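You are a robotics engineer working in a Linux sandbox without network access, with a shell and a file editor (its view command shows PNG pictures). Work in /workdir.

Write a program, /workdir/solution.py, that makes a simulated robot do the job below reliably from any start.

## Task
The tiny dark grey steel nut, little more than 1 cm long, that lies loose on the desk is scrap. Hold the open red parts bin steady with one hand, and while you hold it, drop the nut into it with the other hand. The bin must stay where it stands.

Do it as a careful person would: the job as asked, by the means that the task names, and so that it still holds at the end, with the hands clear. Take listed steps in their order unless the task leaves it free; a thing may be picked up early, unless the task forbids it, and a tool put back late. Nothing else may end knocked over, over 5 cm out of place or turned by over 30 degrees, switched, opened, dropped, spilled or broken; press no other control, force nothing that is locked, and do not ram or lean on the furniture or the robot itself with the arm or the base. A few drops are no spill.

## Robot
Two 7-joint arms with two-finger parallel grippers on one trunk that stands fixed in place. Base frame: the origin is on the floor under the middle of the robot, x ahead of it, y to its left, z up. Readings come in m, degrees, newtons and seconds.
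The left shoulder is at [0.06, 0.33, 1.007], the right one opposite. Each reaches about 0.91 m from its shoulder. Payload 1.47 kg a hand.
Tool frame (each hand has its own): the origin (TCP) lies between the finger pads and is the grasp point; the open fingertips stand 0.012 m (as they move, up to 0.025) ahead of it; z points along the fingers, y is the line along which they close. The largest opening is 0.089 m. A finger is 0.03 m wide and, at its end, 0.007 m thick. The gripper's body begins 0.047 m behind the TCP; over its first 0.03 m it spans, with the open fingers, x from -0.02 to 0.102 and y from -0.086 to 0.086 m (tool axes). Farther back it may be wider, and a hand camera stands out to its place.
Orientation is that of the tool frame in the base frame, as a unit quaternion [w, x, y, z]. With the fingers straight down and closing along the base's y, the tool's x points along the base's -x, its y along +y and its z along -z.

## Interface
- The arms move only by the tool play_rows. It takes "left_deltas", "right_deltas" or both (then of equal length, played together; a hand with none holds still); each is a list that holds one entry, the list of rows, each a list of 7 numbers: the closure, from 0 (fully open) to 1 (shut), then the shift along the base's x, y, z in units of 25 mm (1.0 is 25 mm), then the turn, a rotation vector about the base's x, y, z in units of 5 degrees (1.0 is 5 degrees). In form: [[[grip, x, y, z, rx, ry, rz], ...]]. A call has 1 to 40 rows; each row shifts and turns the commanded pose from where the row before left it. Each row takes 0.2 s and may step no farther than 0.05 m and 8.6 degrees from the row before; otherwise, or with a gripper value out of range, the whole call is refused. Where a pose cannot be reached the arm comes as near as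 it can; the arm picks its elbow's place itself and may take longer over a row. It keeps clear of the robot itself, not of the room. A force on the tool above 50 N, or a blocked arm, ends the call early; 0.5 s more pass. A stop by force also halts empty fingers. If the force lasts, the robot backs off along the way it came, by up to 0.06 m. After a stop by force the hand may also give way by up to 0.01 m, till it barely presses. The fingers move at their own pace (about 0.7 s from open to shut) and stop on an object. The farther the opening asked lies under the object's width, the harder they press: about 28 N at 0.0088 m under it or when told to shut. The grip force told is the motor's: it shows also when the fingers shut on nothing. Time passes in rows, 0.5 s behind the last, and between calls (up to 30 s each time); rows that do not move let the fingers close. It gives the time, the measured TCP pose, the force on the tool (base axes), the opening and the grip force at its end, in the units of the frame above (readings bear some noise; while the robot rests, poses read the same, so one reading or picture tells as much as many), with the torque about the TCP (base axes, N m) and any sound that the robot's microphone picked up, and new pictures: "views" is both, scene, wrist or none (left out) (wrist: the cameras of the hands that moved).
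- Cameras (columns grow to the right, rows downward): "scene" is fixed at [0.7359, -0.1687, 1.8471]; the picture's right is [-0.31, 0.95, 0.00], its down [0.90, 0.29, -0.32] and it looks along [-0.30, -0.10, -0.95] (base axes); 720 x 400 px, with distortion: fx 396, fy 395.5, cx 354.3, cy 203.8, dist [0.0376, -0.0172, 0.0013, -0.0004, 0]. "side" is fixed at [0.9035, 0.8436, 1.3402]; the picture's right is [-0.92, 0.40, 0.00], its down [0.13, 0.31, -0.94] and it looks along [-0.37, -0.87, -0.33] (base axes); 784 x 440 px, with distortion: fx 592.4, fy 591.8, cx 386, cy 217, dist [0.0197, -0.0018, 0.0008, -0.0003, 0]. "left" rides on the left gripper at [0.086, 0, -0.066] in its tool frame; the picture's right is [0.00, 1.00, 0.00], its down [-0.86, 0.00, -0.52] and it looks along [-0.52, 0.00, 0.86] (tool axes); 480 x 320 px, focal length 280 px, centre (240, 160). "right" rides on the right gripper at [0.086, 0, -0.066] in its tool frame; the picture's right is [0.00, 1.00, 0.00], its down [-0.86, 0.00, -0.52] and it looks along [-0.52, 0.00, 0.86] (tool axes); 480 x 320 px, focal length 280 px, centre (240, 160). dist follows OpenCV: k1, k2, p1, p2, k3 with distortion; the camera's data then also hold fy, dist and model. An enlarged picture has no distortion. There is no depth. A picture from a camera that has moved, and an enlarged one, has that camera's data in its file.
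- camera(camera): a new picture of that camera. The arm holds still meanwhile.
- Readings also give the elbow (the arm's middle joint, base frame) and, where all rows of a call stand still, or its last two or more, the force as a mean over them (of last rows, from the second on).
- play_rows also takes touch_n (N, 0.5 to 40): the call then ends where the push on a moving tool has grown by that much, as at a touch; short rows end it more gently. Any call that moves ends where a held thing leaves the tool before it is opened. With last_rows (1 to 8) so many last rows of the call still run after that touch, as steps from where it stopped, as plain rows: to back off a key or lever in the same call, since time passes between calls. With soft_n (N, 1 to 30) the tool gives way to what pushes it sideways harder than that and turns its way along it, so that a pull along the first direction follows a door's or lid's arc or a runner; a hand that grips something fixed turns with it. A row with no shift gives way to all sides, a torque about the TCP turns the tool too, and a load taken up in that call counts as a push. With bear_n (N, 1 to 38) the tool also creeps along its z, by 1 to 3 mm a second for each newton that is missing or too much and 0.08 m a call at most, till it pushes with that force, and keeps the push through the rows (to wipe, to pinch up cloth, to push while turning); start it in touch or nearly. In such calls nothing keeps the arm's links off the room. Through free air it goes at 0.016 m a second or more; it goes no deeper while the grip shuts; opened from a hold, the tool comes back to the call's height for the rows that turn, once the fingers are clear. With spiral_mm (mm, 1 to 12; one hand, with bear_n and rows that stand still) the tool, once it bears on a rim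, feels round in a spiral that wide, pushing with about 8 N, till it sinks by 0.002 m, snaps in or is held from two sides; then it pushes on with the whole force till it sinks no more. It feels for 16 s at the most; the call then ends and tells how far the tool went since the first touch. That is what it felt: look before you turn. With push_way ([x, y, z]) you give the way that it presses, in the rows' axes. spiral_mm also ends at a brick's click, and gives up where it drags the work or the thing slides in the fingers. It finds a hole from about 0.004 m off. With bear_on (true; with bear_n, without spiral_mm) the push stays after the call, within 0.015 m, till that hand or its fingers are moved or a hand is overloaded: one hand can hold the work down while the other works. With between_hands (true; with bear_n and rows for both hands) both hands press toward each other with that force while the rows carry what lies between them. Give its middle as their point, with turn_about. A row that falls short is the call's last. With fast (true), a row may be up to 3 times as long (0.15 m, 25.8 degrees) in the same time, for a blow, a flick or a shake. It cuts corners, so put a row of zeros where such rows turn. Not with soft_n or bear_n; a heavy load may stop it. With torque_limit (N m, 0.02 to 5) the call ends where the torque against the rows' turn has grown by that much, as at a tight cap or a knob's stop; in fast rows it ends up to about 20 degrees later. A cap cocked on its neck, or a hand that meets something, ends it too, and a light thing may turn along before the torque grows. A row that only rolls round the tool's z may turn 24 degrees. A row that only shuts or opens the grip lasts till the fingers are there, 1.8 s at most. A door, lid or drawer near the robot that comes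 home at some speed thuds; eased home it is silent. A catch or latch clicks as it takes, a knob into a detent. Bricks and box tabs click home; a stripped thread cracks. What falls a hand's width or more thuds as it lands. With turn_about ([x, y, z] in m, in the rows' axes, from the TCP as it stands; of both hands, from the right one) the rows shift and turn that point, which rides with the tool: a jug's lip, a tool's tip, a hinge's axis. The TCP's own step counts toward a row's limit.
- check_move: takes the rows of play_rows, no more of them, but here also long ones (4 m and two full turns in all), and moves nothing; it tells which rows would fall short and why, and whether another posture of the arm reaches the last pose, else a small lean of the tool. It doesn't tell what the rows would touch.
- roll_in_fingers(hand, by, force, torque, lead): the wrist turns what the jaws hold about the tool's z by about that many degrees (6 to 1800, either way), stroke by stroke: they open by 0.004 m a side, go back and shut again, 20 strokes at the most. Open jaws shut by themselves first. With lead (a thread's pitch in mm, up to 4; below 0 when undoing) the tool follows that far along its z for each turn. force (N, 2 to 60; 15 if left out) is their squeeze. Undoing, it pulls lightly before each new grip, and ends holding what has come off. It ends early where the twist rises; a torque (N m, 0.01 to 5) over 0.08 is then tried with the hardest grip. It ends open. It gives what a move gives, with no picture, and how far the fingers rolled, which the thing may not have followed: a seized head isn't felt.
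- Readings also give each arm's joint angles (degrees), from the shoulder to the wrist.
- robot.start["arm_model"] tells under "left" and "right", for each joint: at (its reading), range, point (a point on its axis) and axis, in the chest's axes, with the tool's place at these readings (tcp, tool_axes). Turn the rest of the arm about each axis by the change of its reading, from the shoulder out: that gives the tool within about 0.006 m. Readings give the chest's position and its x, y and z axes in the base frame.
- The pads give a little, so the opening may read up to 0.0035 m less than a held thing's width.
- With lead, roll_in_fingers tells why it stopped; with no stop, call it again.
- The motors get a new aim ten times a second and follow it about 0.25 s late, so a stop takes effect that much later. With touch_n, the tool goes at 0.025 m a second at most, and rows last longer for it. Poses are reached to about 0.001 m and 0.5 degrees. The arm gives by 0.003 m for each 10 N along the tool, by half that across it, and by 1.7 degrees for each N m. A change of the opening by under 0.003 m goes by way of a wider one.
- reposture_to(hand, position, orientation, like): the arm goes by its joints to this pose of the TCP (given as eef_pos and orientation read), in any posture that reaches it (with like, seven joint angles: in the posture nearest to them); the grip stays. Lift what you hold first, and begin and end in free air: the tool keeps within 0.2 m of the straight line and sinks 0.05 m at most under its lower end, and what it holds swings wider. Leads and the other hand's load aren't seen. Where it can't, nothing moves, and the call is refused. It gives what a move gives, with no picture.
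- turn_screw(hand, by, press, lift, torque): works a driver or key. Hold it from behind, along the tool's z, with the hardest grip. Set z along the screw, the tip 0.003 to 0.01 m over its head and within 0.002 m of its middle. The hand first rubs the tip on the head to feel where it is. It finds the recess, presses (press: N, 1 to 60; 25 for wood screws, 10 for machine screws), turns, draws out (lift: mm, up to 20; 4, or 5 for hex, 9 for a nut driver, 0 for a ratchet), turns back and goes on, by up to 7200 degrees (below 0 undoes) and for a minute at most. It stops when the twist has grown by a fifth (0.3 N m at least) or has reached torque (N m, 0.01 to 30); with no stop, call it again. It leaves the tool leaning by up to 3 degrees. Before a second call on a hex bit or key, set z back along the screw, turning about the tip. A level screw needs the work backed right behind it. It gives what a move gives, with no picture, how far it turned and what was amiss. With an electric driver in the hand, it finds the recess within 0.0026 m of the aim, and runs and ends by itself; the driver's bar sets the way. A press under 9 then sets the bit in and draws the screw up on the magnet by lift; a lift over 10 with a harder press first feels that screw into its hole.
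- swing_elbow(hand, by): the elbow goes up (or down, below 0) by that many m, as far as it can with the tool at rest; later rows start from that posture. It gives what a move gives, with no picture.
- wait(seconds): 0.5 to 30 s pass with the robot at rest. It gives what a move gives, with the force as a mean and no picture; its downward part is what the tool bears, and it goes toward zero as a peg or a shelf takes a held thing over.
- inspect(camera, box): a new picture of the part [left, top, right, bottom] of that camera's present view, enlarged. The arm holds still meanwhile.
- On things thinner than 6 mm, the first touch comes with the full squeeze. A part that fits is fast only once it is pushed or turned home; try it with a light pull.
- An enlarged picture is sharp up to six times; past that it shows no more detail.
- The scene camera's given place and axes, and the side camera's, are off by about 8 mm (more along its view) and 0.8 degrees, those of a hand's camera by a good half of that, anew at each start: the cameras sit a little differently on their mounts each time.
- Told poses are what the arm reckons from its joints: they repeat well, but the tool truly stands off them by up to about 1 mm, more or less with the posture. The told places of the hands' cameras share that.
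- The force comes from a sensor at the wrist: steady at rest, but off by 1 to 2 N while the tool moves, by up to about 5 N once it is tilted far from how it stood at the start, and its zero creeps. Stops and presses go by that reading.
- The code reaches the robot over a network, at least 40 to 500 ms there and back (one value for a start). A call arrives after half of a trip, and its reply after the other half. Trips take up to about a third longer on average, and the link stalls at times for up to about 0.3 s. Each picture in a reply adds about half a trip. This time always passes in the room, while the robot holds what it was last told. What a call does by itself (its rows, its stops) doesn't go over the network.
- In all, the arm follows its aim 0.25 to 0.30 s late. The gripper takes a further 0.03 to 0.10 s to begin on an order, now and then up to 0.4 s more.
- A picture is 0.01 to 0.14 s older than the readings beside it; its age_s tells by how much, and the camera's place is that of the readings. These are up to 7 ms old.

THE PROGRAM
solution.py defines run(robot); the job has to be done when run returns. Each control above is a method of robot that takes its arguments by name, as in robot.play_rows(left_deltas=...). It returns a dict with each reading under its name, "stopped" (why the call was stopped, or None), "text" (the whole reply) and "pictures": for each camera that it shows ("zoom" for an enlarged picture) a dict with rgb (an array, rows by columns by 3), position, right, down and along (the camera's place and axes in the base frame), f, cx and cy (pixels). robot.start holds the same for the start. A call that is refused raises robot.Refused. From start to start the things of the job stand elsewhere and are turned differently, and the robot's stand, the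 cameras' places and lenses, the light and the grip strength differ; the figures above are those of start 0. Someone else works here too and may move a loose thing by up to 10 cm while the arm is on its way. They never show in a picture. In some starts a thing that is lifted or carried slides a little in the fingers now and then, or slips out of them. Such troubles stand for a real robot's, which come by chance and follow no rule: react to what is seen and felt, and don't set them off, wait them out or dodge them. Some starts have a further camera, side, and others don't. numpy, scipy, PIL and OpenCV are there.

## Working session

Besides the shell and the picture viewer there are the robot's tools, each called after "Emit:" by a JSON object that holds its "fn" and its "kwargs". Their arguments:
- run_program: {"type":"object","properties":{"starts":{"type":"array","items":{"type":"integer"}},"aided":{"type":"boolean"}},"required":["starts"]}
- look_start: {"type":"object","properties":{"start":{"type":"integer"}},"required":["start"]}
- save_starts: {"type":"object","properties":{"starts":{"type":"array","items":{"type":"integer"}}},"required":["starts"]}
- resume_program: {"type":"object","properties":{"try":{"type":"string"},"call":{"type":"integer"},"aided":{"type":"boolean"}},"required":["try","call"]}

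Start 0 reads:
clock: 0.0
left_eef_pos: [0.3905, 0.0285, 1.0659]
left_orientation: [0.0, 0.0, 1.0, 0.0]
left_wrist_force: [0.0, 0.0, 0.0]
left_ft_torque: [0.0, 0.0, 0.0]
left_opening: 0.0888
left_finger_force: 0.2
left_joint angles: [42.1, -6.2, 0.2, 107.5, 0.0, 78.7, -137.6]
left_elbow: [0.0749, 0.3159, 1.3039]
right_eef_pos: [0.2534, -0.6804, 1.1194]
right_orientation: [0.0, 0.0, 1.0, 0.0]
right_wrist_force: [0.0, 0.0, 0.0]
right_ft_torque: [0.0, 0.0, 0.0]
right_opening: 0.0888
right_finger_force: 0.1
right_joint angles: [-54.1, -14.3, -5.9, 106.7, -1.4, 87.6, 120.2]
right_elbow: [0.0429, -0.316, 1.3041]
chest position: [0.0001, 0.0, 1.007]
chest axes: [[1.0, -0.0004, 0.0], [0.0004, 1.0, 0.0], [0.0, 0.0, 1.0]]
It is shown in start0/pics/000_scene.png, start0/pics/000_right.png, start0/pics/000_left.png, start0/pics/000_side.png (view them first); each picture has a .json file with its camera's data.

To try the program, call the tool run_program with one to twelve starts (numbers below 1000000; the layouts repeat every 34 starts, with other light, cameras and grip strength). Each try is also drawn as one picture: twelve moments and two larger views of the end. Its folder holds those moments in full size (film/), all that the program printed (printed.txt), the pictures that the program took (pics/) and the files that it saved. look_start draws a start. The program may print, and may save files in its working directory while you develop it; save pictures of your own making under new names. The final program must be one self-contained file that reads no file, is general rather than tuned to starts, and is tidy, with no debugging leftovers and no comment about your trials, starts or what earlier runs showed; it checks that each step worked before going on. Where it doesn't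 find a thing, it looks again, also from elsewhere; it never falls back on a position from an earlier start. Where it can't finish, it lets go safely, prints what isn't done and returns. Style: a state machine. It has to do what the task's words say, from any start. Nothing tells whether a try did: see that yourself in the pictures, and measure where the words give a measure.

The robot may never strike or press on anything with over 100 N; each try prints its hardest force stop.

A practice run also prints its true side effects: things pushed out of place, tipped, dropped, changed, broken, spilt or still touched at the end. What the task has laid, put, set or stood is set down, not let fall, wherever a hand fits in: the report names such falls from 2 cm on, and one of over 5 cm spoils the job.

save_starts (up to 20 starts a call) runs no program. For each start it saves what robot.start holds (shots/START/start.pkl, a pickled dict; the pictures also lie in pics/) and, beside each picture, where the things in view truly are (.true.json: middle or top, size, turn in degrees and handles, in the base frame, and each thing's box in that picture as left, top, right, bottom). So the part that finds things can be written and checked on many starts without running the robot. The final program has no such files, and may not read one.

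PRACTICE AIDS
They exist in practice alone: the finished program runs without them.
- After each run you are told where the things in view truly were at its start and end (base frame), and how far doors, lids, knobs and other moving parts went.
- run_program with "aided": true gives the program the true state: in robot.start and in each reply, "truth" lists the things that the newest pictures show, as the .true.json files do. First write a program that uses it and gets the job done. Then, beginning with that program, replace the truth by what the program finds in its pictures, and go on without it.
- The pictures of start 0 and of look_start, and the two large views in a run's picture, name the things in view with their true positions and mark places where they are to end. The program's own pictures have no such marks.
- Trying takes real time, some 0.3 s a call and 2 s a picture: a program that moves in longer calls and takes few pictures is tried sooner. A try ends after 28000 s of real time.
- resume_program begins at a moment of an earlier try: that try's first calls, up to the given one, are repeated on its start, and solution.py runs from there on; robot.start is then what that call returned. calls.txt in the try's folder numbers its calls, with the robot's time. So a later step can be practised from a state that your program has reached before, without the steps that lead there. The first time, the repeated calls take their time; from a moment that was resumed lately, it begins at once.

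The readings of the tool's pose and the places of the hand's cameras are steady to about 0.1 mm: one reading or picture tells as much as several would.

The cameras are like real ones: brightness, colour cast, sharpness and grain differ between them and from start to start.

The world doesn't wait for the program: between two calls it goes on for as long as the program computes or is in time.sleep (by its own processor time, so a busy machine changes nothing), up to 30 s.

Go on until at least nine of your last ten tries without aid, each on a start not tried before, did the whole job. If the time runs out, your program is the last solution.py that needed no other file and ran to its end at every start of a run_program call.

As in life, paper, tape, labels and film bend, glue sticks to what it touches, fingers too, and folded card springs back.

```bash
cd /workdir; ls -laR . | head -50; cat start0/pics/*.json; nproc; free -g; python3 -c "import cv2, scipy, numpy; print(cv2.__version__, scipy.__version__, numpy.__version__)"; pip list 2>/dev/null
```

```text
.:
total 16
drwxr-xr-x  4 agent agent 4096 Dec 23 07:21 .
drwxr-xr-x 22 root  root  4096 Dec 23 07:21 ..
drwxr-xr-x  2 agent agent 4096 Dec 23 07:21 pics
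drwxr-xr-x  3 agent agent 4096 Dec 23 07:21 start0

./pics:
total 8
drwxr-xr-x 2 agent agent 4096 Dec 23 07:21 .
drwxr-xr-x 4 agent agent 4096 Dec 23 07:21 ..

./start0:
total 12
drwxr-xr-x 3 agent agent 4096 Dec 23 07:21 .
drwxr-xr-x 4 agent agent 4096 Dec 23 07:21 ..
drwxr-xr-x 2 agent agent 4096 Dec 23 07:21 pics

./start0/pics:
total 1460
drwxr-xr-x 2 agent agent   4096 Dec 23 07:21 .
drwxr-xr-x 3 agent agent   4096 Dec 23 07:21 ..
-rw-r--r-- 1 agent agent    193 Jan  1  1970 000_left.json
-rw-r--r-- 1 agent agent 206993 Jan  1  1970 000_left.png
-rw-r--r-- 1 agent agent    195 Jan  1  1970 000_right.json
-rw-r--r-- 1 agent agent 220536 Jan  1  1970 000_right.png
-rw-r--r-- 1 agent agent    276 Jan  1  1970 000_scene.json
-rw-r--r-- 1 agent agent 491684 Jan  1  1970 000_scene.png
-rw-r--r-- 1 agent agent    277 Jan  1  1970 000_side.json
-rw-r--r-- 1 agent agent 544403 Jan  1  1970 000_side.png
{"position": [0.3043, 0.028, 1.1316], "right": [0.001, 1.0, 0.0011], "down": [0.8561, -0.0015, 0.5168], "along": [0.5168, 0.0004, -0.8561], "f": 280.0, "cx": 240.0, "cy": 160.0, "age_s": 0.029}{"position": [0.1665, -0.6803, 1.1855], "right": [0.0009, 1.0, 0.002], "down": [0.8557, -0.0018, 0.5174], "along": [0.5174, 0.0013, -0.8557], "f": 280.0, "cx": 240.0, "cy": 160.0, "age_s": 0.026}{"position": [0.7359, -0.1687, 1.8471], "right": [-0.31, 0.9507, 0.0], "down": [0.9015, 0.2939, -0.3177], "along": [-0.3021, -0.0985, -0.9482], "f": 396.0, "cx": 354.3, "cy": 203.8, "fy": 395.5, "dist": [0.0376, -0.0172, 0.0013, -0.0004, 0], "model": "radial", "age_s": 0.021}{"position": [0.9035, 0.8436, 1.3402], "right": [-0.9182, 0.3962, 0.0], "down": [0.1322, 0.3064, -0.9427], "along": [-0.3735, -0.8655, -0.3337], "f": 592.4, "cx": 386.0, "cy": 217.0, "fy": 591.8, "dist": [0.0197, -0.0018, 0.0008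, -0.0003, 0], "model": "radial", "age_s": 0.043}2
               total        used        free      shared  buff/cache   available
Mem:               3           0           3           0           0           3
Swap:              0           0           0
4.12.0 1.16.1 2.3.5
```

View /workdir/start0/pics/000_scene.png

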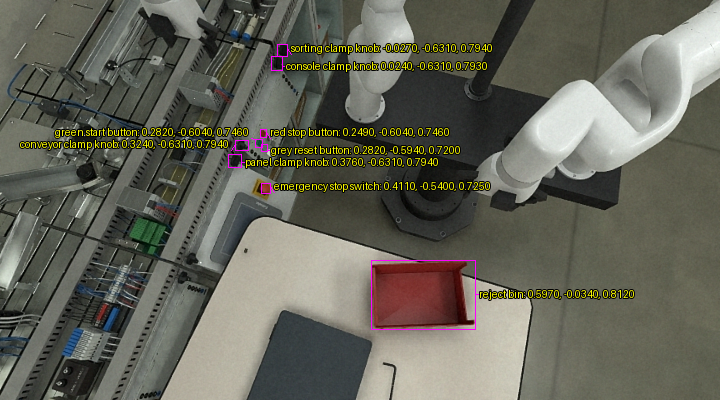

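View /workdir/start0/pics/000_side.png

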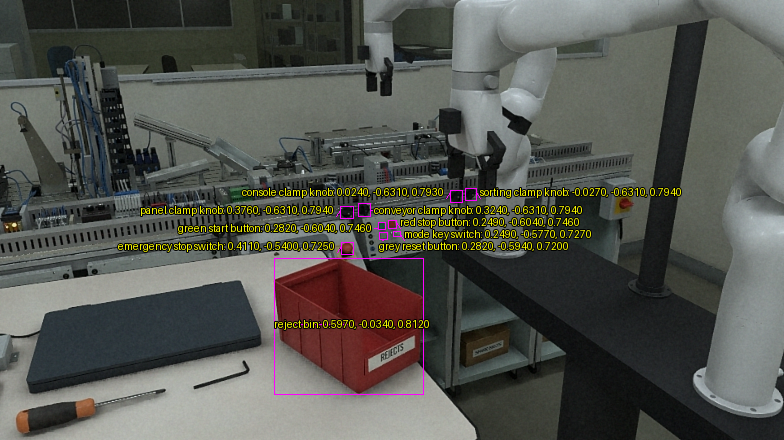

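View /workdir/start0/pics/000_left.png

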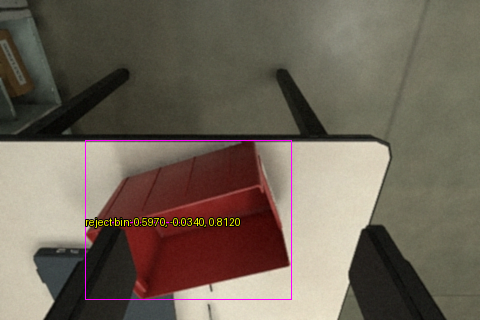

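View /workdir/start0/pics/000_right.png

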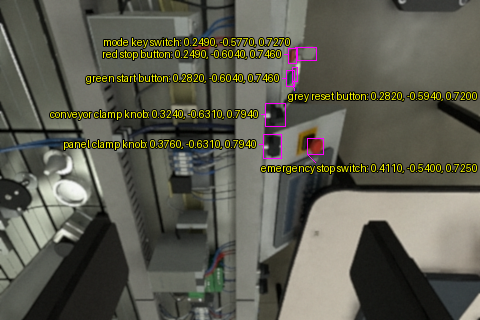

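Emit:
{"fn": "save_starts", "kwargs": {"starts": [0,1,2,3,4,5,6,7,8,9,10,11,12,13,14,15,16,17,18,19]}}

```text
shots/0: start.pkl, pics/000_scene.true.json, pics/000_right.true.json, pics/000_left.true.json, pics/000_side.true.json
shots/1: start.pkl, pics/000_scene.true.json, pics/000_right.true.json, pics/000_left.true.json, pics/000_side.true.json
shots/2: start.pkl, pics/000_scene.true.json, pics/000_right.true.json, pics/000_left.true.json, pics/000_side.true.json
shots/3: start.pkl, pics/000_scene.true.json, pics/000_right.true.json, pics/000_left.true.json, pics/000_side.true.json
shots/4: start.pkl, pics/000_scene.true.json, pics/000_right.true.json, pics/000_left.true.json, pics/000_side.true.json
shots/5: start.pkl, pics/000_scene.true.json, pics/000_right.true.json, pics/000_left.true.json, pics/000_side.true.json
shots/6: start.pkl, pics/000_scene.true.json, pics/000_right.true.json, pics/000_left.true.json, pics/000_side.true.json
shots/7: start.pkl, pics/000_scene.true.json, pics/000_right.true.json, pics/000_left.true.json, pics/000_side.true.json
shots/8: start.pkl, pics/000_scene.true.json, pics/000_right.true.json, pics/000_left.true.json, pics/000_side.true.json
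shots/9: start.pkl, pics/000_scene.true.json, pics/000_right.true.json, pics/000_left.true.json, pics/000_side.true.json
shots/10: start.pkl, pics/000_scene.true.json, pics/000_right.true.json, pics/000_left.true.json, pics/000_side.true.json
shots/11: start.pkl, pics/000_scene.true.json, pics/000_right.true.json, pics/000_left.true.json, pics/000_side.true.json
shots/12: start.pkl, pics/000_scene.true.json, pics/000_right.true.json, pics/000_left.true.json, pics/000_side.true.json
shots/13: start.pkl, pics/000_scene.true.json, pics/000_right.true.json, pics/000_left.true.json, pics/000_side.true.json
shots/14: start.pkl, pics/000_scene.true.json, pics/000_right.true.json, pics/000_left.true.json, pics/000_side.true.json
shots/15: start.pkl, pics/000_scene.true.json, pics/000_right.true.json, pics/000_left.true.json, pics/000_side.true.json
shots/16: start.pkl, pics/000_scene.true.json, pics/000_right.true.json, pics/000_left.true.json, pics/000_side.true.json
shots/17: start.pkl, pics/000_scene.true.json, pics/000_right.true.json, pics/000_left.true.json, pics/000_side.true.json
shots/18: start.pkl, pics/000_scene.true.json, pics/000_right.true.json, pics/000_left.true.json, pics/000_side.true.json
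shots/19: start.pkl, pics/000_scene.true.json, pics/000_right.true.json, pics/000_left.true.json, pics/000_side.true.json
```

Emit:
{"fn": "save_starts", "kwargs": {"starts": [20,21,22,23,24,25,26,27,28,29,30,31,32,33,34,35,36,37,38,39]}}

```text
shots/20: start.pkl, pics/000_scene.true.json, pics/000_right.true.json, pics/000_left.true.json, pics/000_side.true.json
shots/21: start.pkl, pics/000_scene.true.json, pics/000_right.true.json, pics/000_left.true.json, pics/000_side.true.json
shots/22: start.pkl, pics/000_scene.true.json, pics/000_right.true.json, pics/000_left.true.json, pics/000_side.true.json
shots/23: start.pkl, pics/000_scene.true.json, pics/000_right.true.json, pics/000_left.true.json, pics/000_side.true.json
shots/24: start.pkl, pics/000_scene.true.json, pics/000_right.true.json, pics/000_left.true.json, pics/000_side.true.json
shots/25: start.pkl, pics/000_scene.true.json, pics/000_right.true.json, pics/000_left.true.json, pics/000_side.true.json
shots/26: start.pkl, pics/000_scene.true.json, pics/000_right.true.json, pics/000_left.true.json, pics/000_side.true.json
shots/27: start.pkl, pics/000_scene.true.json, pics/000_right.true.json, pics/000_left.true.json, pics/000_side.true.json
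shots/28: start.pkl, pics/000_scene.true.json, pics/000_right.true.json, pics/000_left.true.json, pics/000_side.true.json
shots/29: start.pkl, pics/000_scene.true.json, pics/000_right.true.json, pics/000_left.true.json, pics/000_side.true.json
shots/30: start.pkl, pics/000_scene.true.json, pics/000_right.true.json, pics/000_left.true.json, pics/000_side.true.json
shots/31: start.pkl, pics/000_scene.true.json, pics/000_right.true.json, pics/000_left.true.json, pics/000_side.true.json
shots/32: start.pkl, pics/000_scene.true.json, pics/000_right.true.json, pics/000_left.true.json, pics/000_side.true.json
shots/33: start.pkl, pics/000_scene.true.json, pics/000_right.true.json, pics/000_left.true.json, pics/000_side.true.json
shots/34: start.pkl, pics/000_scene.true.json, pics/000_right.true.json, pics/000_left.true.json, pics/000_side.true.json
shots/35: start.pkl, pics/000_scene.true.json, pics/000_right.true.json, pics/000_left.true.json, pics/000_side.true.json
shots/36: start.pkl, pics/000_scene.true.json, pics/000_right.true.json, pics/000_left.true.json, pics/000_side.true.json
shots/37: start.pkl, pics/000_scene.true.json, pics/000_right.true.json, pics/000_left.true.json, pics/000_side.true.json
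shots/38: start.pkl, pics/000_scene.true.json, pics/000_right.true.json, pics/000_left.true.json, pics/000_side.true.json
shots/39: start.pkl, pics/000_scene.true.json, pics/000_right.true.json, pics/000_left.true.json, pics/000_side.true.json
```

```bash
cd /workdir; ls shots/0 shots/0/pics; cat shots/0/pics/000_scene.true.json; echo; cat shots/0/pics/000_right.true.json; python3 -c "
import pickle
s=pickle.load(open('shots/0/start.pkl','rb'))
for k,v in s.items():
    if k=='pictures':
        for c,p in v.items(): print(c,{a:(b if a!='rgb' else b.shape) for a,b in p.items()})
    else: print(k,repr(v))
"
```

```text
shots/0:
pics
start.pkl

shots/0/pics:
000_left.json
000_left.png
000_left.true.json
000_right.json
000_right.png
000_right.true.json
000_scene.json
000_scene.png
000_scene.true.json
000_side.json
000_side.png
000_side.true.json
{"time_s": 0.0, "things": [{"name": "reject bin", "centre": [0.597, -0.034, 0.812], "size": [0.15, 0.235, 0.125], "yaw": -161.0, "tilt": 0, "foot_top_z": [0.75, 0.875], "handles": [[0.56, 0.074, 0.815]], "box": [371, 260, 475, 329]}, {"name": "conveyor clamp knob", "centre": [0.324, -0.631, 0.794], "handles": [[0.324, -0.623, 0.794]], "moves": "turns", "axis": [0.0, 1.0, 0.0], "pivot": [0.324, -0.642, 0.794], "now": 0.0, "shut_open": [0.0, 180.0], "box": [235, 140, 248, 150]}, {"name": "panel clamp knob", "centre": [0.376, -0.631, 0.794], "handles": [[0.376, -0.623, 0.794]], "moves": "turns", "axis": [0.0, 1.0, 0.0], "pivot": [0.376, -0.642, 0.794], "now": -0.0, "shut_open": [0.0, 180.0], "box": [228, 154, 241, 167]}, {"name": "red stop button", "centre": [0.249, -0.604, 0.746], "handles": [[0.249, -0.601, 0.748]], "moves": "slides", "axis": [0.0, -0.93, -0.37], "now": -0.0, "shut_open": [0.0, 0.002], "box": [260, 129, 266, 137]},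 {"name": "green start button", "centre": [0.282, -0.604, 0.746], "handles": [[0.282, -0.601, 0.748]], "moves": "slides", "axis": [0.0, -0.93, -0.37], "now": -0.0, "shut_open": [0.0, 0.002], "box": [255, 139, 262, 147]}, {"name": "console clamp knob", "centre": [0.024, -0.631, 0.793], "handles": [[0.024, -0.623, 0.794]], "moves": "turns", "axis": [0.0, 1.0, 0.0], "pivot": [0.024, -0.642, 0.794], "now": -0.0, "shut_open": [0.0, 180.0], "box": [271, 56, 282, 70]}, {"name": "mode key switch", "centre": [0.249, -0.577, 0.727], "handles": [[0.249, -0.574, 0.728]], "moves": "turns", "axis": [0.0, -0.93, -0.37], "pivot": [0.249, -0.591, 0.721], "now": 0.0, "shut_open": [0.0, 90.0]}, {"name": "grey reset button", "centre": [0.282, -0.594, 0.72], "handles": [[0.282, -0.591, 0.722]], "moves": "slides", "axis": [0.0, -0.93, -0.37], "now": -0.0, "shut_open": [0.0, 0.002], "box": [261, 144, 267, 151]}, {"name": "sorting clamp knob", "centre": [-0.027, -0.631, 0.794], "handles": [[-0.027, -0.623, 0.794]], "moves": "turns", "axis": [0.0, 1.0, 0.0], "pivot": [-0.027, -0.642, 0.794], "now": 0.0, "shut_open": [0.0, 180.0], "box": [277, 44, 287, 56]}, {"name": "emergency stop switch", "centre": [0.411, -0.54, 0.725], "handles": [[0.411, -0.539, 0.727]], "moves": "slides", "axis": [0.0, -0.6, -0.8], "now": 0.0, "shut_open": [0.0, 0.006], "box": [261, 183, 270, 193]}]}
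{"time_s": 0.0, "things": [{"name": "reject bin", "centre": [0.597, -0.034, 0.812], "size": [0.15, 0.235, 0.125], "yaw": -161.0, "tilt": 0, "foot_top_z": [0.75, 0.875], "handles": [[0.56, 0.074, 0.815]]}, {"name": "conveyor clamp knob", "centre": [0.324, -0.631, 0.794], "handles": [[0.324, -0.623, 0.794]], "moves": "turns", "axis": [0.0, 1.0, 0.0], "pivot": [0.324, -0.642, 0.794], "now": 0.0, "shut_open": [0.0, 180.0], "box": [265, 103, 285, 126]}, {"name": "panel clamp knob", "centre": [0.376, -0.631, 0.794], "handles": [[0.376, -0.623, 0.794]], "moves": "turns", "axis": [0.0, 1.0, 0.0], "pivot": [0.376, -0.642, 0.794], "now": -0.0, "shut_open": [0.0, 180.0], "box": [263, 134, 281, 158]}, {"name": "red stop button", "centre": [0.249, -0.604, 0.746], "handles": [[0.249, -0.601, 0.748]], "moves": "slides", "axis": [0.0, -0.93, -0.37], "now": -0.0, "shut_open": [0.0, 0.002], "box": [288, 48, 296, 63]}, {"name": "green start button", "centre": [0.282, -0.604, 0.746], "handles": [[0.282, -0.601, 0.748]], "moves": "slides", "axis": [0.0, -0.93, -0.37], "now": -0.0, "shut_open": [0.0, 0.002], "box": [286, 70, 294, 86]}, {"name": "console clamp knob", "centre": [0.024, -0.631, 0.793], "handles": [[0.024, -0.623, 0.794]], "moves": "turns", "axis": [0.0, 1.0, 0.0], "pivot": [0.024, -0.642, 0.794], "now": -0.0, "shut_open": [0.0, 180.0]}, {"name": "mode key switch", "centre": [0.249, -0.577, 0.727], "handles": [[0.249, -0.574, 0.728]], "moves": "turns", "axis": [0.0, -0.93, -0.37], "pivot": [0.249, -0.591, 0.721], "now": 0.0, "shut_open": [0.0, 90.0], "box": [297, 47, 316, 60]}, {"name": "grey reset button", "centre": [0.282, -0.594, 0.72], "handles": [[0.282, -0.591, 0.722]], "moves": "slides", "axis": [0.0, -0.93, -0.37], "now": -0.0, "shut_open": [0.0, 0.002], "box": [292, 67,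 297, 81]}, {"name": "sorting clamp knob", "centre": [-0.027, -0.631, 0.794], "handles": [[-0.027, -0.623, 0.794]], "moves": "turns", "axis": [0.0, 1.0, 0.0], "pivot": [-0.027, -0.642, 0.794], "now": 0.0, "shut_open": [0.0, 180.0]}, {"name": "emergency stop switch", "centre": [0.411, -0.54, 0.725], "handles": [[0.411, -0.539, 0.727]], "moves": "slides", "axis": [0.0, -0.6, -0.8], "now": 0.0, "shut_open": [0.0, 0.006], "box": [307, 138, 323, 154]}]}stopped None
text 'clock: 0.0\nleft_eef_pos: [0.3905, 0.0285, 1.0659]\nleft_orientation: [0.0, 0.0, 1.0, 0.0]\nleft_wrist_force: [0.0, 0.0, 0.0]\nleft_ft_torque: [0.0, 0.0, 0.0]\nleft_opening: 0.0888\nleft_finger_force: 0.2\nleft_joint angles: [42.1, -6.2, 0.2, 107.5, 0.0, 78.7, -137.6]\nleft_elbow: [0.0749, 0.3159, 1.3039]\nright_eef_pos: [0.2534, -0.6804, 1.1194]\nright_orientation: [0.0, 0.0, 1.0, 0.0]\nright_wrist_force: [0.0, 0.0, 0.0]\nright_ft_torque: [0.0, 0.0, 0.0]\nright_opening: 0.0888\nright_finger_force: 0.1\nright_joint angles: [-54.1, -14.3, -5.9, 106.7, -1.4, 87.6, 120.2]\nright_elbow: [0.0429, -0.316, 1.3041]\nchest position: [0.0001, 0.0, 1.007]\nchest axes: [[1.0, -0.0004, 0.0], [0.0004, 1.0, 0.0], [0.0, 0.0, 1.0]]'
clock 0.0
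left_eef_pos [0.3905, 0.0285, 1.0659]
left_orientation [0.0, 0.0, 1.0, 0.0]
left_wrist_force [0.0, 0.0, 0.0]
left_ft_torque [0.0, 0.0, 0.0]
left_opening 0.0888
left_finger_force 0.2
left_joint angles [42.1, -6.2, 0.2, 107.5, 0.0, 78.7, -137.6]
left_elbow [0.0749, 0.3159, 1.3039]
right_eef_pos [0.2534, -0.6804, 1.1194]
right_orientation [0.0, 0.0, 1.0, 0.0]
right_wrist_force [0.0, 0.0, 0.0]
right_ft_torque [0.0, 0.0, 0.0]
right_opening 0.0888
right_finger_force 0.1
right_joint angles [-54.1, -14.3, -5.9, 106.7, -1.4, 87.6, 120.2]
right_elbow [0.0429, -0.316, 1.3041]
chest position [0.0001, 0.0, 1.007]
chest axes [[1.0, -0.0004, 0.0], [0.0004, 1.0, 0.0], [0.0, 0.0, 1.0]]
scene {'position': array([ 0.7359, -0.1687,  1.8471]), 'right': array([-0.31  ,  0.9507,  0.    ]), 'down': array([ 0.9015,  0.2939, -0.3177]), 'along': array([-0.3021, -0.0985, -0.9482]), 'f': 396.0, 'cx': 354.3, 'cy': 203.8, 'fy': 395.5, 'dist': array([ 0.0376, -0.0172,  0.0013, -0.0004,  0.    ]), 'model': 'radial', 'age_s': 0.021, 'rgb': (400, 720, 3)}
right {'position': array([ 0.1665, -0.6803,  1.1855]), 'right': array([9.e-04, 1.e+00, 2.e-03]), 'down': array([ 0.8557, -0.0018,  0.5174]), 'along': array([ 0.5174,  0.0013, -0.8557]), 'f': 280.0, 'cx': 240.0, 'cy': 160.0, 'age_s': 0.026, 'rgb': (320, 480, 3)}
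left {'position': array([0.3043, 0.028 , 1.1316]), 'right': array([0.001 , 1.    , 0.0011]), 'down': array([ 0.8561, -0.0015,  0.5168]), 'along': array([ 5.168e-01,  4.000e-04, -8.561e-01]), 'f': 280.0, 'cx': 240.0, 'cy': 160.0, 'age_s': 0.029, 'rgb': (320, 480, 3)}
side {'position': array([0.9035, 0.8436, 1.3402]), 'right': array([-0.9182,  0.3962,  0.    ]), 'down': array([ 0.1322,  0.3064, -0.9427]), 'along': array([-0.3735, -0.8655, -0.3337]), 'f': 592.4, 'cx': 386.0, 'cy': 217.0, 'fy': 591.8, 'dist': array([ 0.0197, -0.0018,  0.0008, -0.0003,  0.    ]), 'model': 'radial', 'age_s': 0.043, 'rgb': (440, 784, 3)}
arm_model {'left': {'at': [42.14, -6.2, 0.21, 107.51, 0.04, 78.73, -137.65], 'range': [[-175.0, 175.0], [-116.0, 118.0], [-175.0, 175.0], [-3.0, 181.0], [-175.0, 175.0], [-95.0, 178.0], [-175.0, 175.0]], 'point': [[0.06, 0.33, 0.0], [0.06, 0.33, 0.0], [0.0365, 0.3512, 0.2913], [0.0751, 0.3161, 0.297], [0.3345, 0.0796, 0.3058], [0.3345, 0.0796, 0.3058], [0.3906, 0.0284, 0.2088]], 'axis': [[0.0, 0.0, -1.0], [0.671, 0.7415, 0.0], [0.0801, -0.0725, -0.9941], [0.6737, 0.739, 0.0004], [-0.7247, 0.6606, 0.196], [0.6736, 0.7391, -0.0003], [0.0006, -0.0001, 1.0]], 'slides': [False, False, False, False, False, False, False], 'tcp': [0.3905, 0.0284, 0.059], 'tool_axes': [[-1.0, -0.0002, 0.0006], [-0.0002, 1.0, 0.0001], [-0.0006, 0.0001, -1.0]]}, 'right': {'at': [-54.09, -14.3, -5.89, 106.71, -1.42, 87.55, 120.24], 'range': [[-175.0, 175.0], [-116.0, 118.0], [-175.0, 175.0], [-3.0, 181.0], [-175.0, 175.0], [-95.0, 178.0], [-175.0, 175.0]], 'point': [[0.06, -0.33, 0.0], [0.06, -0.33, 0.0], [0.0176, -0.2714, 0.2839], [0.0429, -0.3155, 0.2968], [0.2153, -0.615, 0.3594], [0.2153, -0.615, 0.3594], [0.2536, -0.6805, 0.2623]], 'axis': [[0.0, 0.0, 1.0], [0.81, 0.5865, 0.0], [-0.1449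, 0.2001, 0.969], [0.864, 0.5029, 0.0253], [0.5035, -0.8629, -0.0433], [0.8637, 0.5039, 0.0005], [0.0001, 0.0008, -1.0]], 'slides': [False, False, False, False, False, False, False], 'tcp': [0.2536, -0.6804, 0.1125], 'tool_axes': [[-1.0, -0.0004, -0.0002], [-0.0004, 1.0, 0.0008], [0.0001, 0.0008, -1.0]]}}
```

```bash
cd /workdir; cat > /tmp/a.py <<'E'
import pickle, json, numpy as np, cv2
names=set()
for i in range(40):
    s=pickle.load(open(f'shots/{i}/start.pkl','rb'))
    t=json.load(open(f'shots/{i}/pics/000_scene.true.json'))
    for x in t['things']: names.add(x['name'])
    b=[x for x in t['things'] if x['name']=='reject bin']
    b=b[0] if b else None
    print(i, list(s['pictures']), b and (b['centre'],b['size'],b['yaw'],b['foot_top_z']), s['left_eef_pos'], s['right_eef_pos'], s['pictures']['scene']['position'], s['pictures']['scene']['rgb'].shape, s['pictures']['scene']['f'])
print(names)
for k in range(4):
    ims=[]
    for i in range(k*9,k*9+9):
        s=pickle.load(open(f'shots/{i}/start.pkl','rb'))
        im=s['pictures']['scene']['rgb'][:,:,::-1].copy()
        im=cv2.resize(im,(720,400))
        cv2.putText(im,str(i),(10,30),0,1,(0,255,255),2)
        ims.append(im)
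    cv2.imwrite(f'/tmp/m{k}.png',np.vstack([np.hstack(ims[j*3:j*3+3]) for j in range(3)]))
E
python3 /tmp/a.py
```

```text
0 ['scene', 'right', 'left', 'side'] ([0.597, -0.034, 0.812], [0.15, 0.235, 0.125], -161.0, [0.75, 0.875]) [0.3905, 0.0285, 1.0659] [0.2534, -0.6804, 1.1194] [ 0.7359 -0.1687  1.8471] (400, 720, 3) 396.0
1 ['scene', 'right', 'left', 'side'] ([0.649, 0.034, 0.812], [0.15, 0.235, 0.125], -164.0, [0.75, 0.875]) [0.378, 0.1031, 1.1862] [0.3456, -0.1835, 1.1215] [ 0.8366 -0.0668  1.7421] (400, 720, 3) 470.1
2 ['scene', 'right', 'left', 'side'] ([0.616, 0.043, 0.812], [0.15, 0.235, 0.125], -1.0, [0.75, 0.875]) [0.3809, 0.0921, 1.0874] [0.3346, -0.2036, 1.1766] [ 0.6325 -0.0988  1.7162] (400, 720, 3) 537.9
3 ['scene', 'right', 'left', 'side'] ([0.631, 0.086, 0.812], [0.15, 0.235, 0.125], 168.0, [0.75, 0.875]) [0.458, 0.0661, 1.1575] [0.3063, -0.6459, 1.1159] [ 0.5213 -0.3063  1.9258] (400, 720, 3) 482.5
4 ['scene', 'right', 'left', 'side'] ([0.655, -0.097, 0.812], [0.15, 0.235, 0.125], -173.0, [0.75, 0.875]) [0.3822, 0.0839, 1.1827] [0.3438, -0.3098, 1.1673] [ 7.7510e-01 -1.4000e-03  1.7085e+00] (400, 720, 3) 409.8
5 ['scene', 'right', 'left', 'side'] ([0.578, -0.013, 0.812], [0.15, 0.235, 0.125], -21.0, [0.75, 0.875]) [0.3792, 0.0966, 1.1733] [0.3023, -0.6488, 1.1727] [ 0.7194 -0.305   1.8761] (400, 720, 3) 533.3
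6 ['scene', 'right', 'left', 'side'] ([0.678, 0.158, 0.812], [0.15, 0.235, 0.125], 52.0, [0.75, 0.875]) [0.3625, 0.1484, 1.1219] [0.353, -0.6028, 1.1464] [ 1.0733 -0.2067  2.2527] (400, 720, 3) 537.9
7 ['scene', 'right', 'left', 'side'] ([0.631, 0.097, 0.812], [0.15, 0.235, 0.125], 110.0, [0.75, 0.875]) [0.3745, 0.1145, 1.1813] [0.3569, -0.1611, 1.1951] [ 0.6262 -0.3286  1.7985] (400, 720, 3) 355.9
8 ['scene', 'right', 'left', 'side'] ([0.624, 0.047, 0.812], [0.15, 0.235, 0.125], -59.0, [0.75, 0.875]) [0.4574, 0.0711, 1.1509] [0.2975, -0.6526, 1.0981] [ 0.7217 -0.4607  1.8621] (400, 720, 3) 388.8
9 ['scene', 'right', 'left', 'side'] ([0.592, 0.016, 0.812], [0.15, 0.235, 0.125], 17.0, [0.75, 0.875]) [0.3176, 0.0419, 1.1465] [0.3853, -0.2563, 1.1171] [ 0.7691 -0.0683  1.7209] (400, 720, 3) 497.8
10 ['scene', 'right', 'left', 'side'] ([0.664, 0.135, 0.812], [0.15, 0.235, 0.125], 174.0, [0.75, 0.875]) [0.3737, 0.1176, 1.1481] [0.3478, -0.6082, 1.142] [ 0.7582 -0.1405  1.923 ] (400, 720, 3) 474.4
11 ['scene', 'right', 'left', 'side'] ([0.6, -0.1, 0.812], [0.15, 0.235, 0.125], -180.0, [0.75, 0.875]) [0.3848, 0.0735, 1.1529] [0.303, -0.2488, 1.1917] [ 0.7816 -0.1693  1.6713] (400, 720, 3) 521.2
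12 ['scene', 'right', 'left', 'side'] ([0.592, -0.148, 0.812], [0.15, 0.235, 0.125], 164.0, [0.75, 0.875]) [0.3918, 0.0081, 1.1657] [0.359, -0.3548, 1.1338] [ 0.6185 -0.2111  1.7313] (400, 720, 3) 537.9
13 ['scene', 'right', 'left', 'side'] ([0.596, -0.16, 0.812], [0.15, 0.235, 0.125], -90.0, [0.75, 0.875]) [0.3203, -0.0068, 1.1921] [0.3727, -0.4396, 1.1052] [ 1.0694 -0.783   1.136 ] (400, 720, 3) 491.5
14 ['scene', 'right', 'left', 'side'] ([0.589, -0.038, 0.812], [0.15, 0.235, 0.125], -155.0, [0.75, 0.875]) [0.3181, 0.0356, 1.1558] [0.4323, -0.2437, 1.1341] [0.7081 0.0729 1.6941] (400, 720, 3) 467.6
15 ['scene', 'right', 'left', 'side'] ([0.606, 0.096, 0.812], [0.15, 0.235, 0.125], -80.0, [0.75, 0.875]) [0.3708, 0.1266, 1.1076] [0.3348, -0.6217, 1.0985] [ 0.8098 -0.1312  1.8678] (400, 720, 3) 518.6
16 ['scene', 'right', 'left', 'side'] ([0.619, 0.096, 0.812], [0.15, 0.235, 0.125], 125.0, [0.75, 0.875]) [0.3846, 0.0727, 1.178] [0.3095, -0.6434, 1.1688] [ 0.8557 -0.1069  1.9159] (400, 720, 3) 419.4
17 ['scene', 'right', 'left', 'side'] ([0.633, 0.112, 0.812], [0.15, 0.235, 0.125], 167.0, [0.75, 0.875]) [0.3844, 0.0746, 1.1118] [0.3147, -0.6391, 1.1903] [ 0.8459 -0.2357  1.9464] (400, 720, 3) 430.0
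18 ['scene', 'right', 'left', 'side'] ([0.613, -0.034, 0.812], [0.15, 0.235, 0.125], 1.0, [0.75, 0.875]) [0.3837, 0.0749, 1.1884] [0.3392, -0.1957, 1.1212] [ 0.7625 -0.1406  1.6849] (400, 720, 3) 537.9
19 ['scene', 'right', 'left', 'side'] ([0.585, -0.228, 0.812], [0.15, 0.235, 0.125], 96.0, [0.75, 0.875]) [0.3172, -0.0456, 1.153] [0.3801, -0.5155, 1.1048] [ 0.6927 -0.2098  1.7471] (400, 720, 3) 520.8
20 ['scene', 'right', 'left', 'side'] ([0.636, -0.151, 0.812], [0.15, 0.235, 0.125], 154.0, [0.75, 0.875]) [0.3917, -0.0013, 1.1696] [0.4301, -0.4385, 1.189] [ 0.7874 -0.0825  1.7501] (400, 720, 3) 427.7
21 ['scene', 'right', 'left', 'side'] ([0.591, -0.043, 0.812], [0.15, 0.235, 0.125], -169.0, [0.75, 0.875]) [0.3775, 0.1045, 1.103] [0.4358, -0.271, 1.0878] [ 0.7106 -0.2101  1.7961] (400, 720, 3) 369.2
22 ['scene', 'right', 'left', 'side'] ([0.597, -0.203, 0.812], [0.15, 0.235, 0.125], 169.0, [0.75, 0.875]) [0.3197, 0.0258, 1.1461] [0.4199, -0.4252, 1.139] [ 0.1339 -0.8327  1.2344] (400, 720, 3) 537.9
23 ['scene', 'right', 'left', 'side'] ([0.602, -0.047, 0.812], [0.15, 0.235, 0.125], 175.0, [0.75, 0.875]) [0.3864, 0.0612, 1.1827] [0.3736, -0.2735, 1.1276] [ 0.6127 -0.2579  1.7049] (400, 720, 3) 440.4
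24 ['scene', 'right', 'left', 'side'] ([0.572, -0.112, 0.812], [0.15, 0.235, 0.125], 167.0, [0.75, 0.875]) [0.3865, 0.062, 1.1346] [0.3018, -0.2506, 1.1652] [ 0.5942 -0.0741  1.7491] (400, 720, 3) 463.4
25 ['scene', 'right', 'left', 'side'] ([0.579, -0.061, 0.812], [0.15, 0.235, 0.125], 177.0, [0.75, 0.875]) [0.3868, 0.0592, 1.1174] [0.3308, -0.2086, 1.1926] [ 0.759  -0.1706  1.681 ] (400, 720, 3) 493.0
26 ['scene', 'right', 'left', 'side'] ([0.613, -0.131, 0.812], [0.15, 0.235, 0.125], 10.0, [0.75, 0.875]) [0.458, 0.0693, 1.1222] [0.344, -0.3097, 1.1446] [ 0.6181 -0.8768  1.1094] (400, 720, 3) 430.9
27 ['scene', 'right', 'left', 'side'] ([0.619, 0.122, 0.812], [0.15, 0.235, 0.125], -3.0, [0.75, 0.875]) [0.3612, 0.1509, 1.179] [0.3685, -0.1323, 1.1172] [ 0.3538 -0.7641  1.1249] (400, 720, 3) 434.1
28 ['scene', 'right', 'left', 'side'] ([0.639, 0.076, 0.812], [0.15, 0.235, 0.125], 88.0, [0.75, 0.875]) [0.375, 0.1116, 1.1717] [0.3454, -0.6112, 1.1211] [ 0.8034 -0.3068  1.8378] (400, 720, 3) 537.9
29 ['scene', 'right', 'left', 'side'] ([0.649, 0.151, 0.812], [0.15, 0.235, 0.125], 2.0, [0.75, 0.875]) [0.3606, 0.1521, 1.1443] [0.3522, -0.6038, 1.1146] [0.8455 0.0726 1.8559] (400, 720, 3) 381.3
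30 ['scene', 'right', 'left', 'side'] ([0.625, -0.209, 0.812], [0.15, 0.235, 0.125], 3.0, [0.75, 0.875]) [0.3199, -0.0192, 1.1752] [0.4514, -0.4706, 1.1173] [ 0.777  -0.2376  1.7303] (400, 720, 3) 502.4
31 ['scene', 'right', 'left', 'side'] ([0.65, 0.164, 0.812], [0.15, 0.235, 0.125], -12.0, [0.75, 0.875]) [0.3518, 0.1717, 1.1902] [0.3643, -0.1433, 1.1875] [0.7925 0.1486 1.7317] (400, 720, 3) 400.9
32 ['scene', 'right', 'left', 'side'] ([0.506, -0.182, 0.812], [0.15, 0.235, 0.125], 79.0, [0.75, 0.875]) [0.3855, 0.5641, 1.1492] [0.4388, -0.2175, 1.1685] [0.8261 0.1361 1.8657] (400, 720, 3) 423.5
33 ['scene', 'right', 'left', 'side'] ([0.583, -0.061, 0.812], [0.15, 0.235, 0.125], -4.0, [0.75, 0.875]) [0.3879, 0.0495, 1.0668] [0.3639, -0.2859, 1.0863] [ 0.7173 -0.9496  1.0985] (400, 720, 3) 428.1
34 ['scene', 'right', 'left', 'side'] ([0.597, -0.034, 0.812], [0.15, 0.235, 0.125], -161.0, [0.75, 0.875]) [0.3874, 0.0561, 1.1019] [0.416, -0.4037, 1.0985] [ 0.8802 -0.1214  2.1024] (400, 720, 3) 537.9
35 ['scene', 'right', 'left', 'side'] ([0.649, 0.034, 0.812], [0.15, 0.235, 0.125], -164.0, [0.75, 0.875]) [0.3851, 0.0713, 1.1205] [0.3462, -0.1824, 1.1396] [ 0.6795 -0.396   1.7363] (400, 720, 3) 398.4
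36 ['scene', 'right', 'left', 'side'] ([0.616, 0.043, 0.812], [0.15, 0.235, 0.125], -1.0, [0.75, 0.875]) [0.3727, 0.1172, 1.1891] [0.3567, -0.1629, 1.1364] [ 0.7093 -0.7495  1.095 ] (400, 720, 3) 427.4
37 ['scene', 'right', 'left', 'side'] ([0.631, 0.086, 0.812], [0.15, 0.235, 0.125], 168.0, [0.75, 0.875]) [0.4832, 0.0786, 1.1035] [0.3066, -0.6452, 1.1544] [ 0.8004 -0.4507  1.8774] (400, 720, 3) 407.5
38 ['scene', 'right', 'left', 'side'] ([0.655, -0.097, 0.812], [0.15, 0.235, 0.125], -173.0, [0.75, 0.875]) [0.391, 0.0185, 1.1697] [0.3125, -0.2365, 1.177] [ 0.7105 -0.2356  1.6957] (400, 720, 3) 496.4
39 ['scene', 'right', 'left', 'side'] ([0.578, -0.013, 0.812], [0.15, 0.235, 0.125], -21.0, [0.75, 0.875]) [0.3796, 0.0979, 1.1894] [0.3015, -0.6492, 1.1155] [ 0.687  -0.2534  1.8635] (400, 720, 3) 537.9
{'panel clamp knob', 'conveyor clamp knob', 'red workpiece', 'reject bin', 'grey workpiece pallet', 'black workpiece', 'blue barrel cap', 'slot nut', 'feed clamp knob', 'silver workpiece', 'red stop button', 'console clamp knob', 'red cylinder barrel', 'grey reset button', 'green start button', 'handling clamp knob', 'mode key switch', 'silver cylinder barrel', 'emergency stop switch', 'black cylinder barrel', 'sorting clamp knob'}
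```

View /tmp/m0.png

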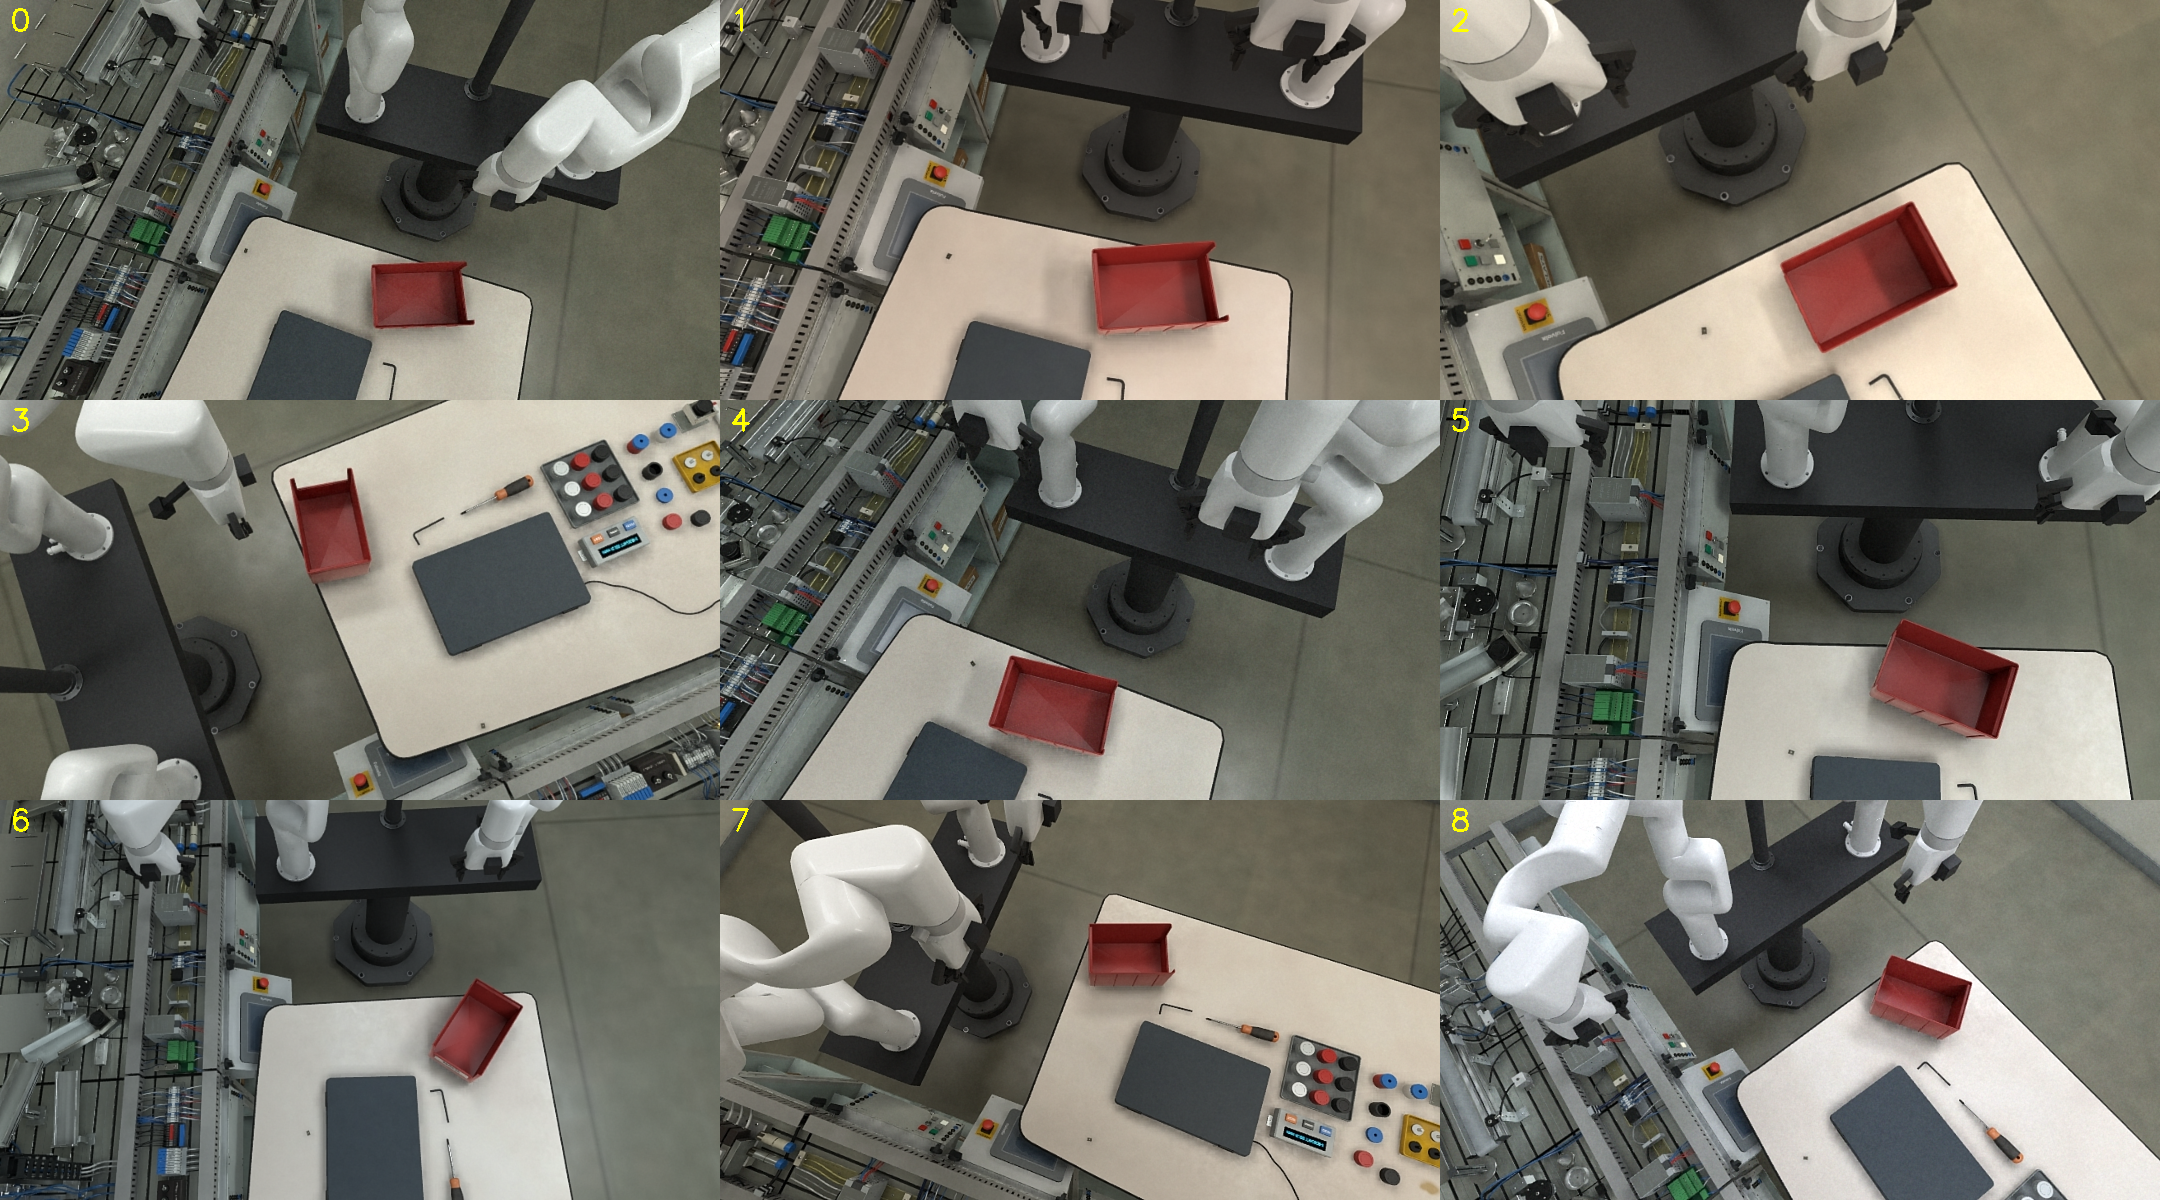

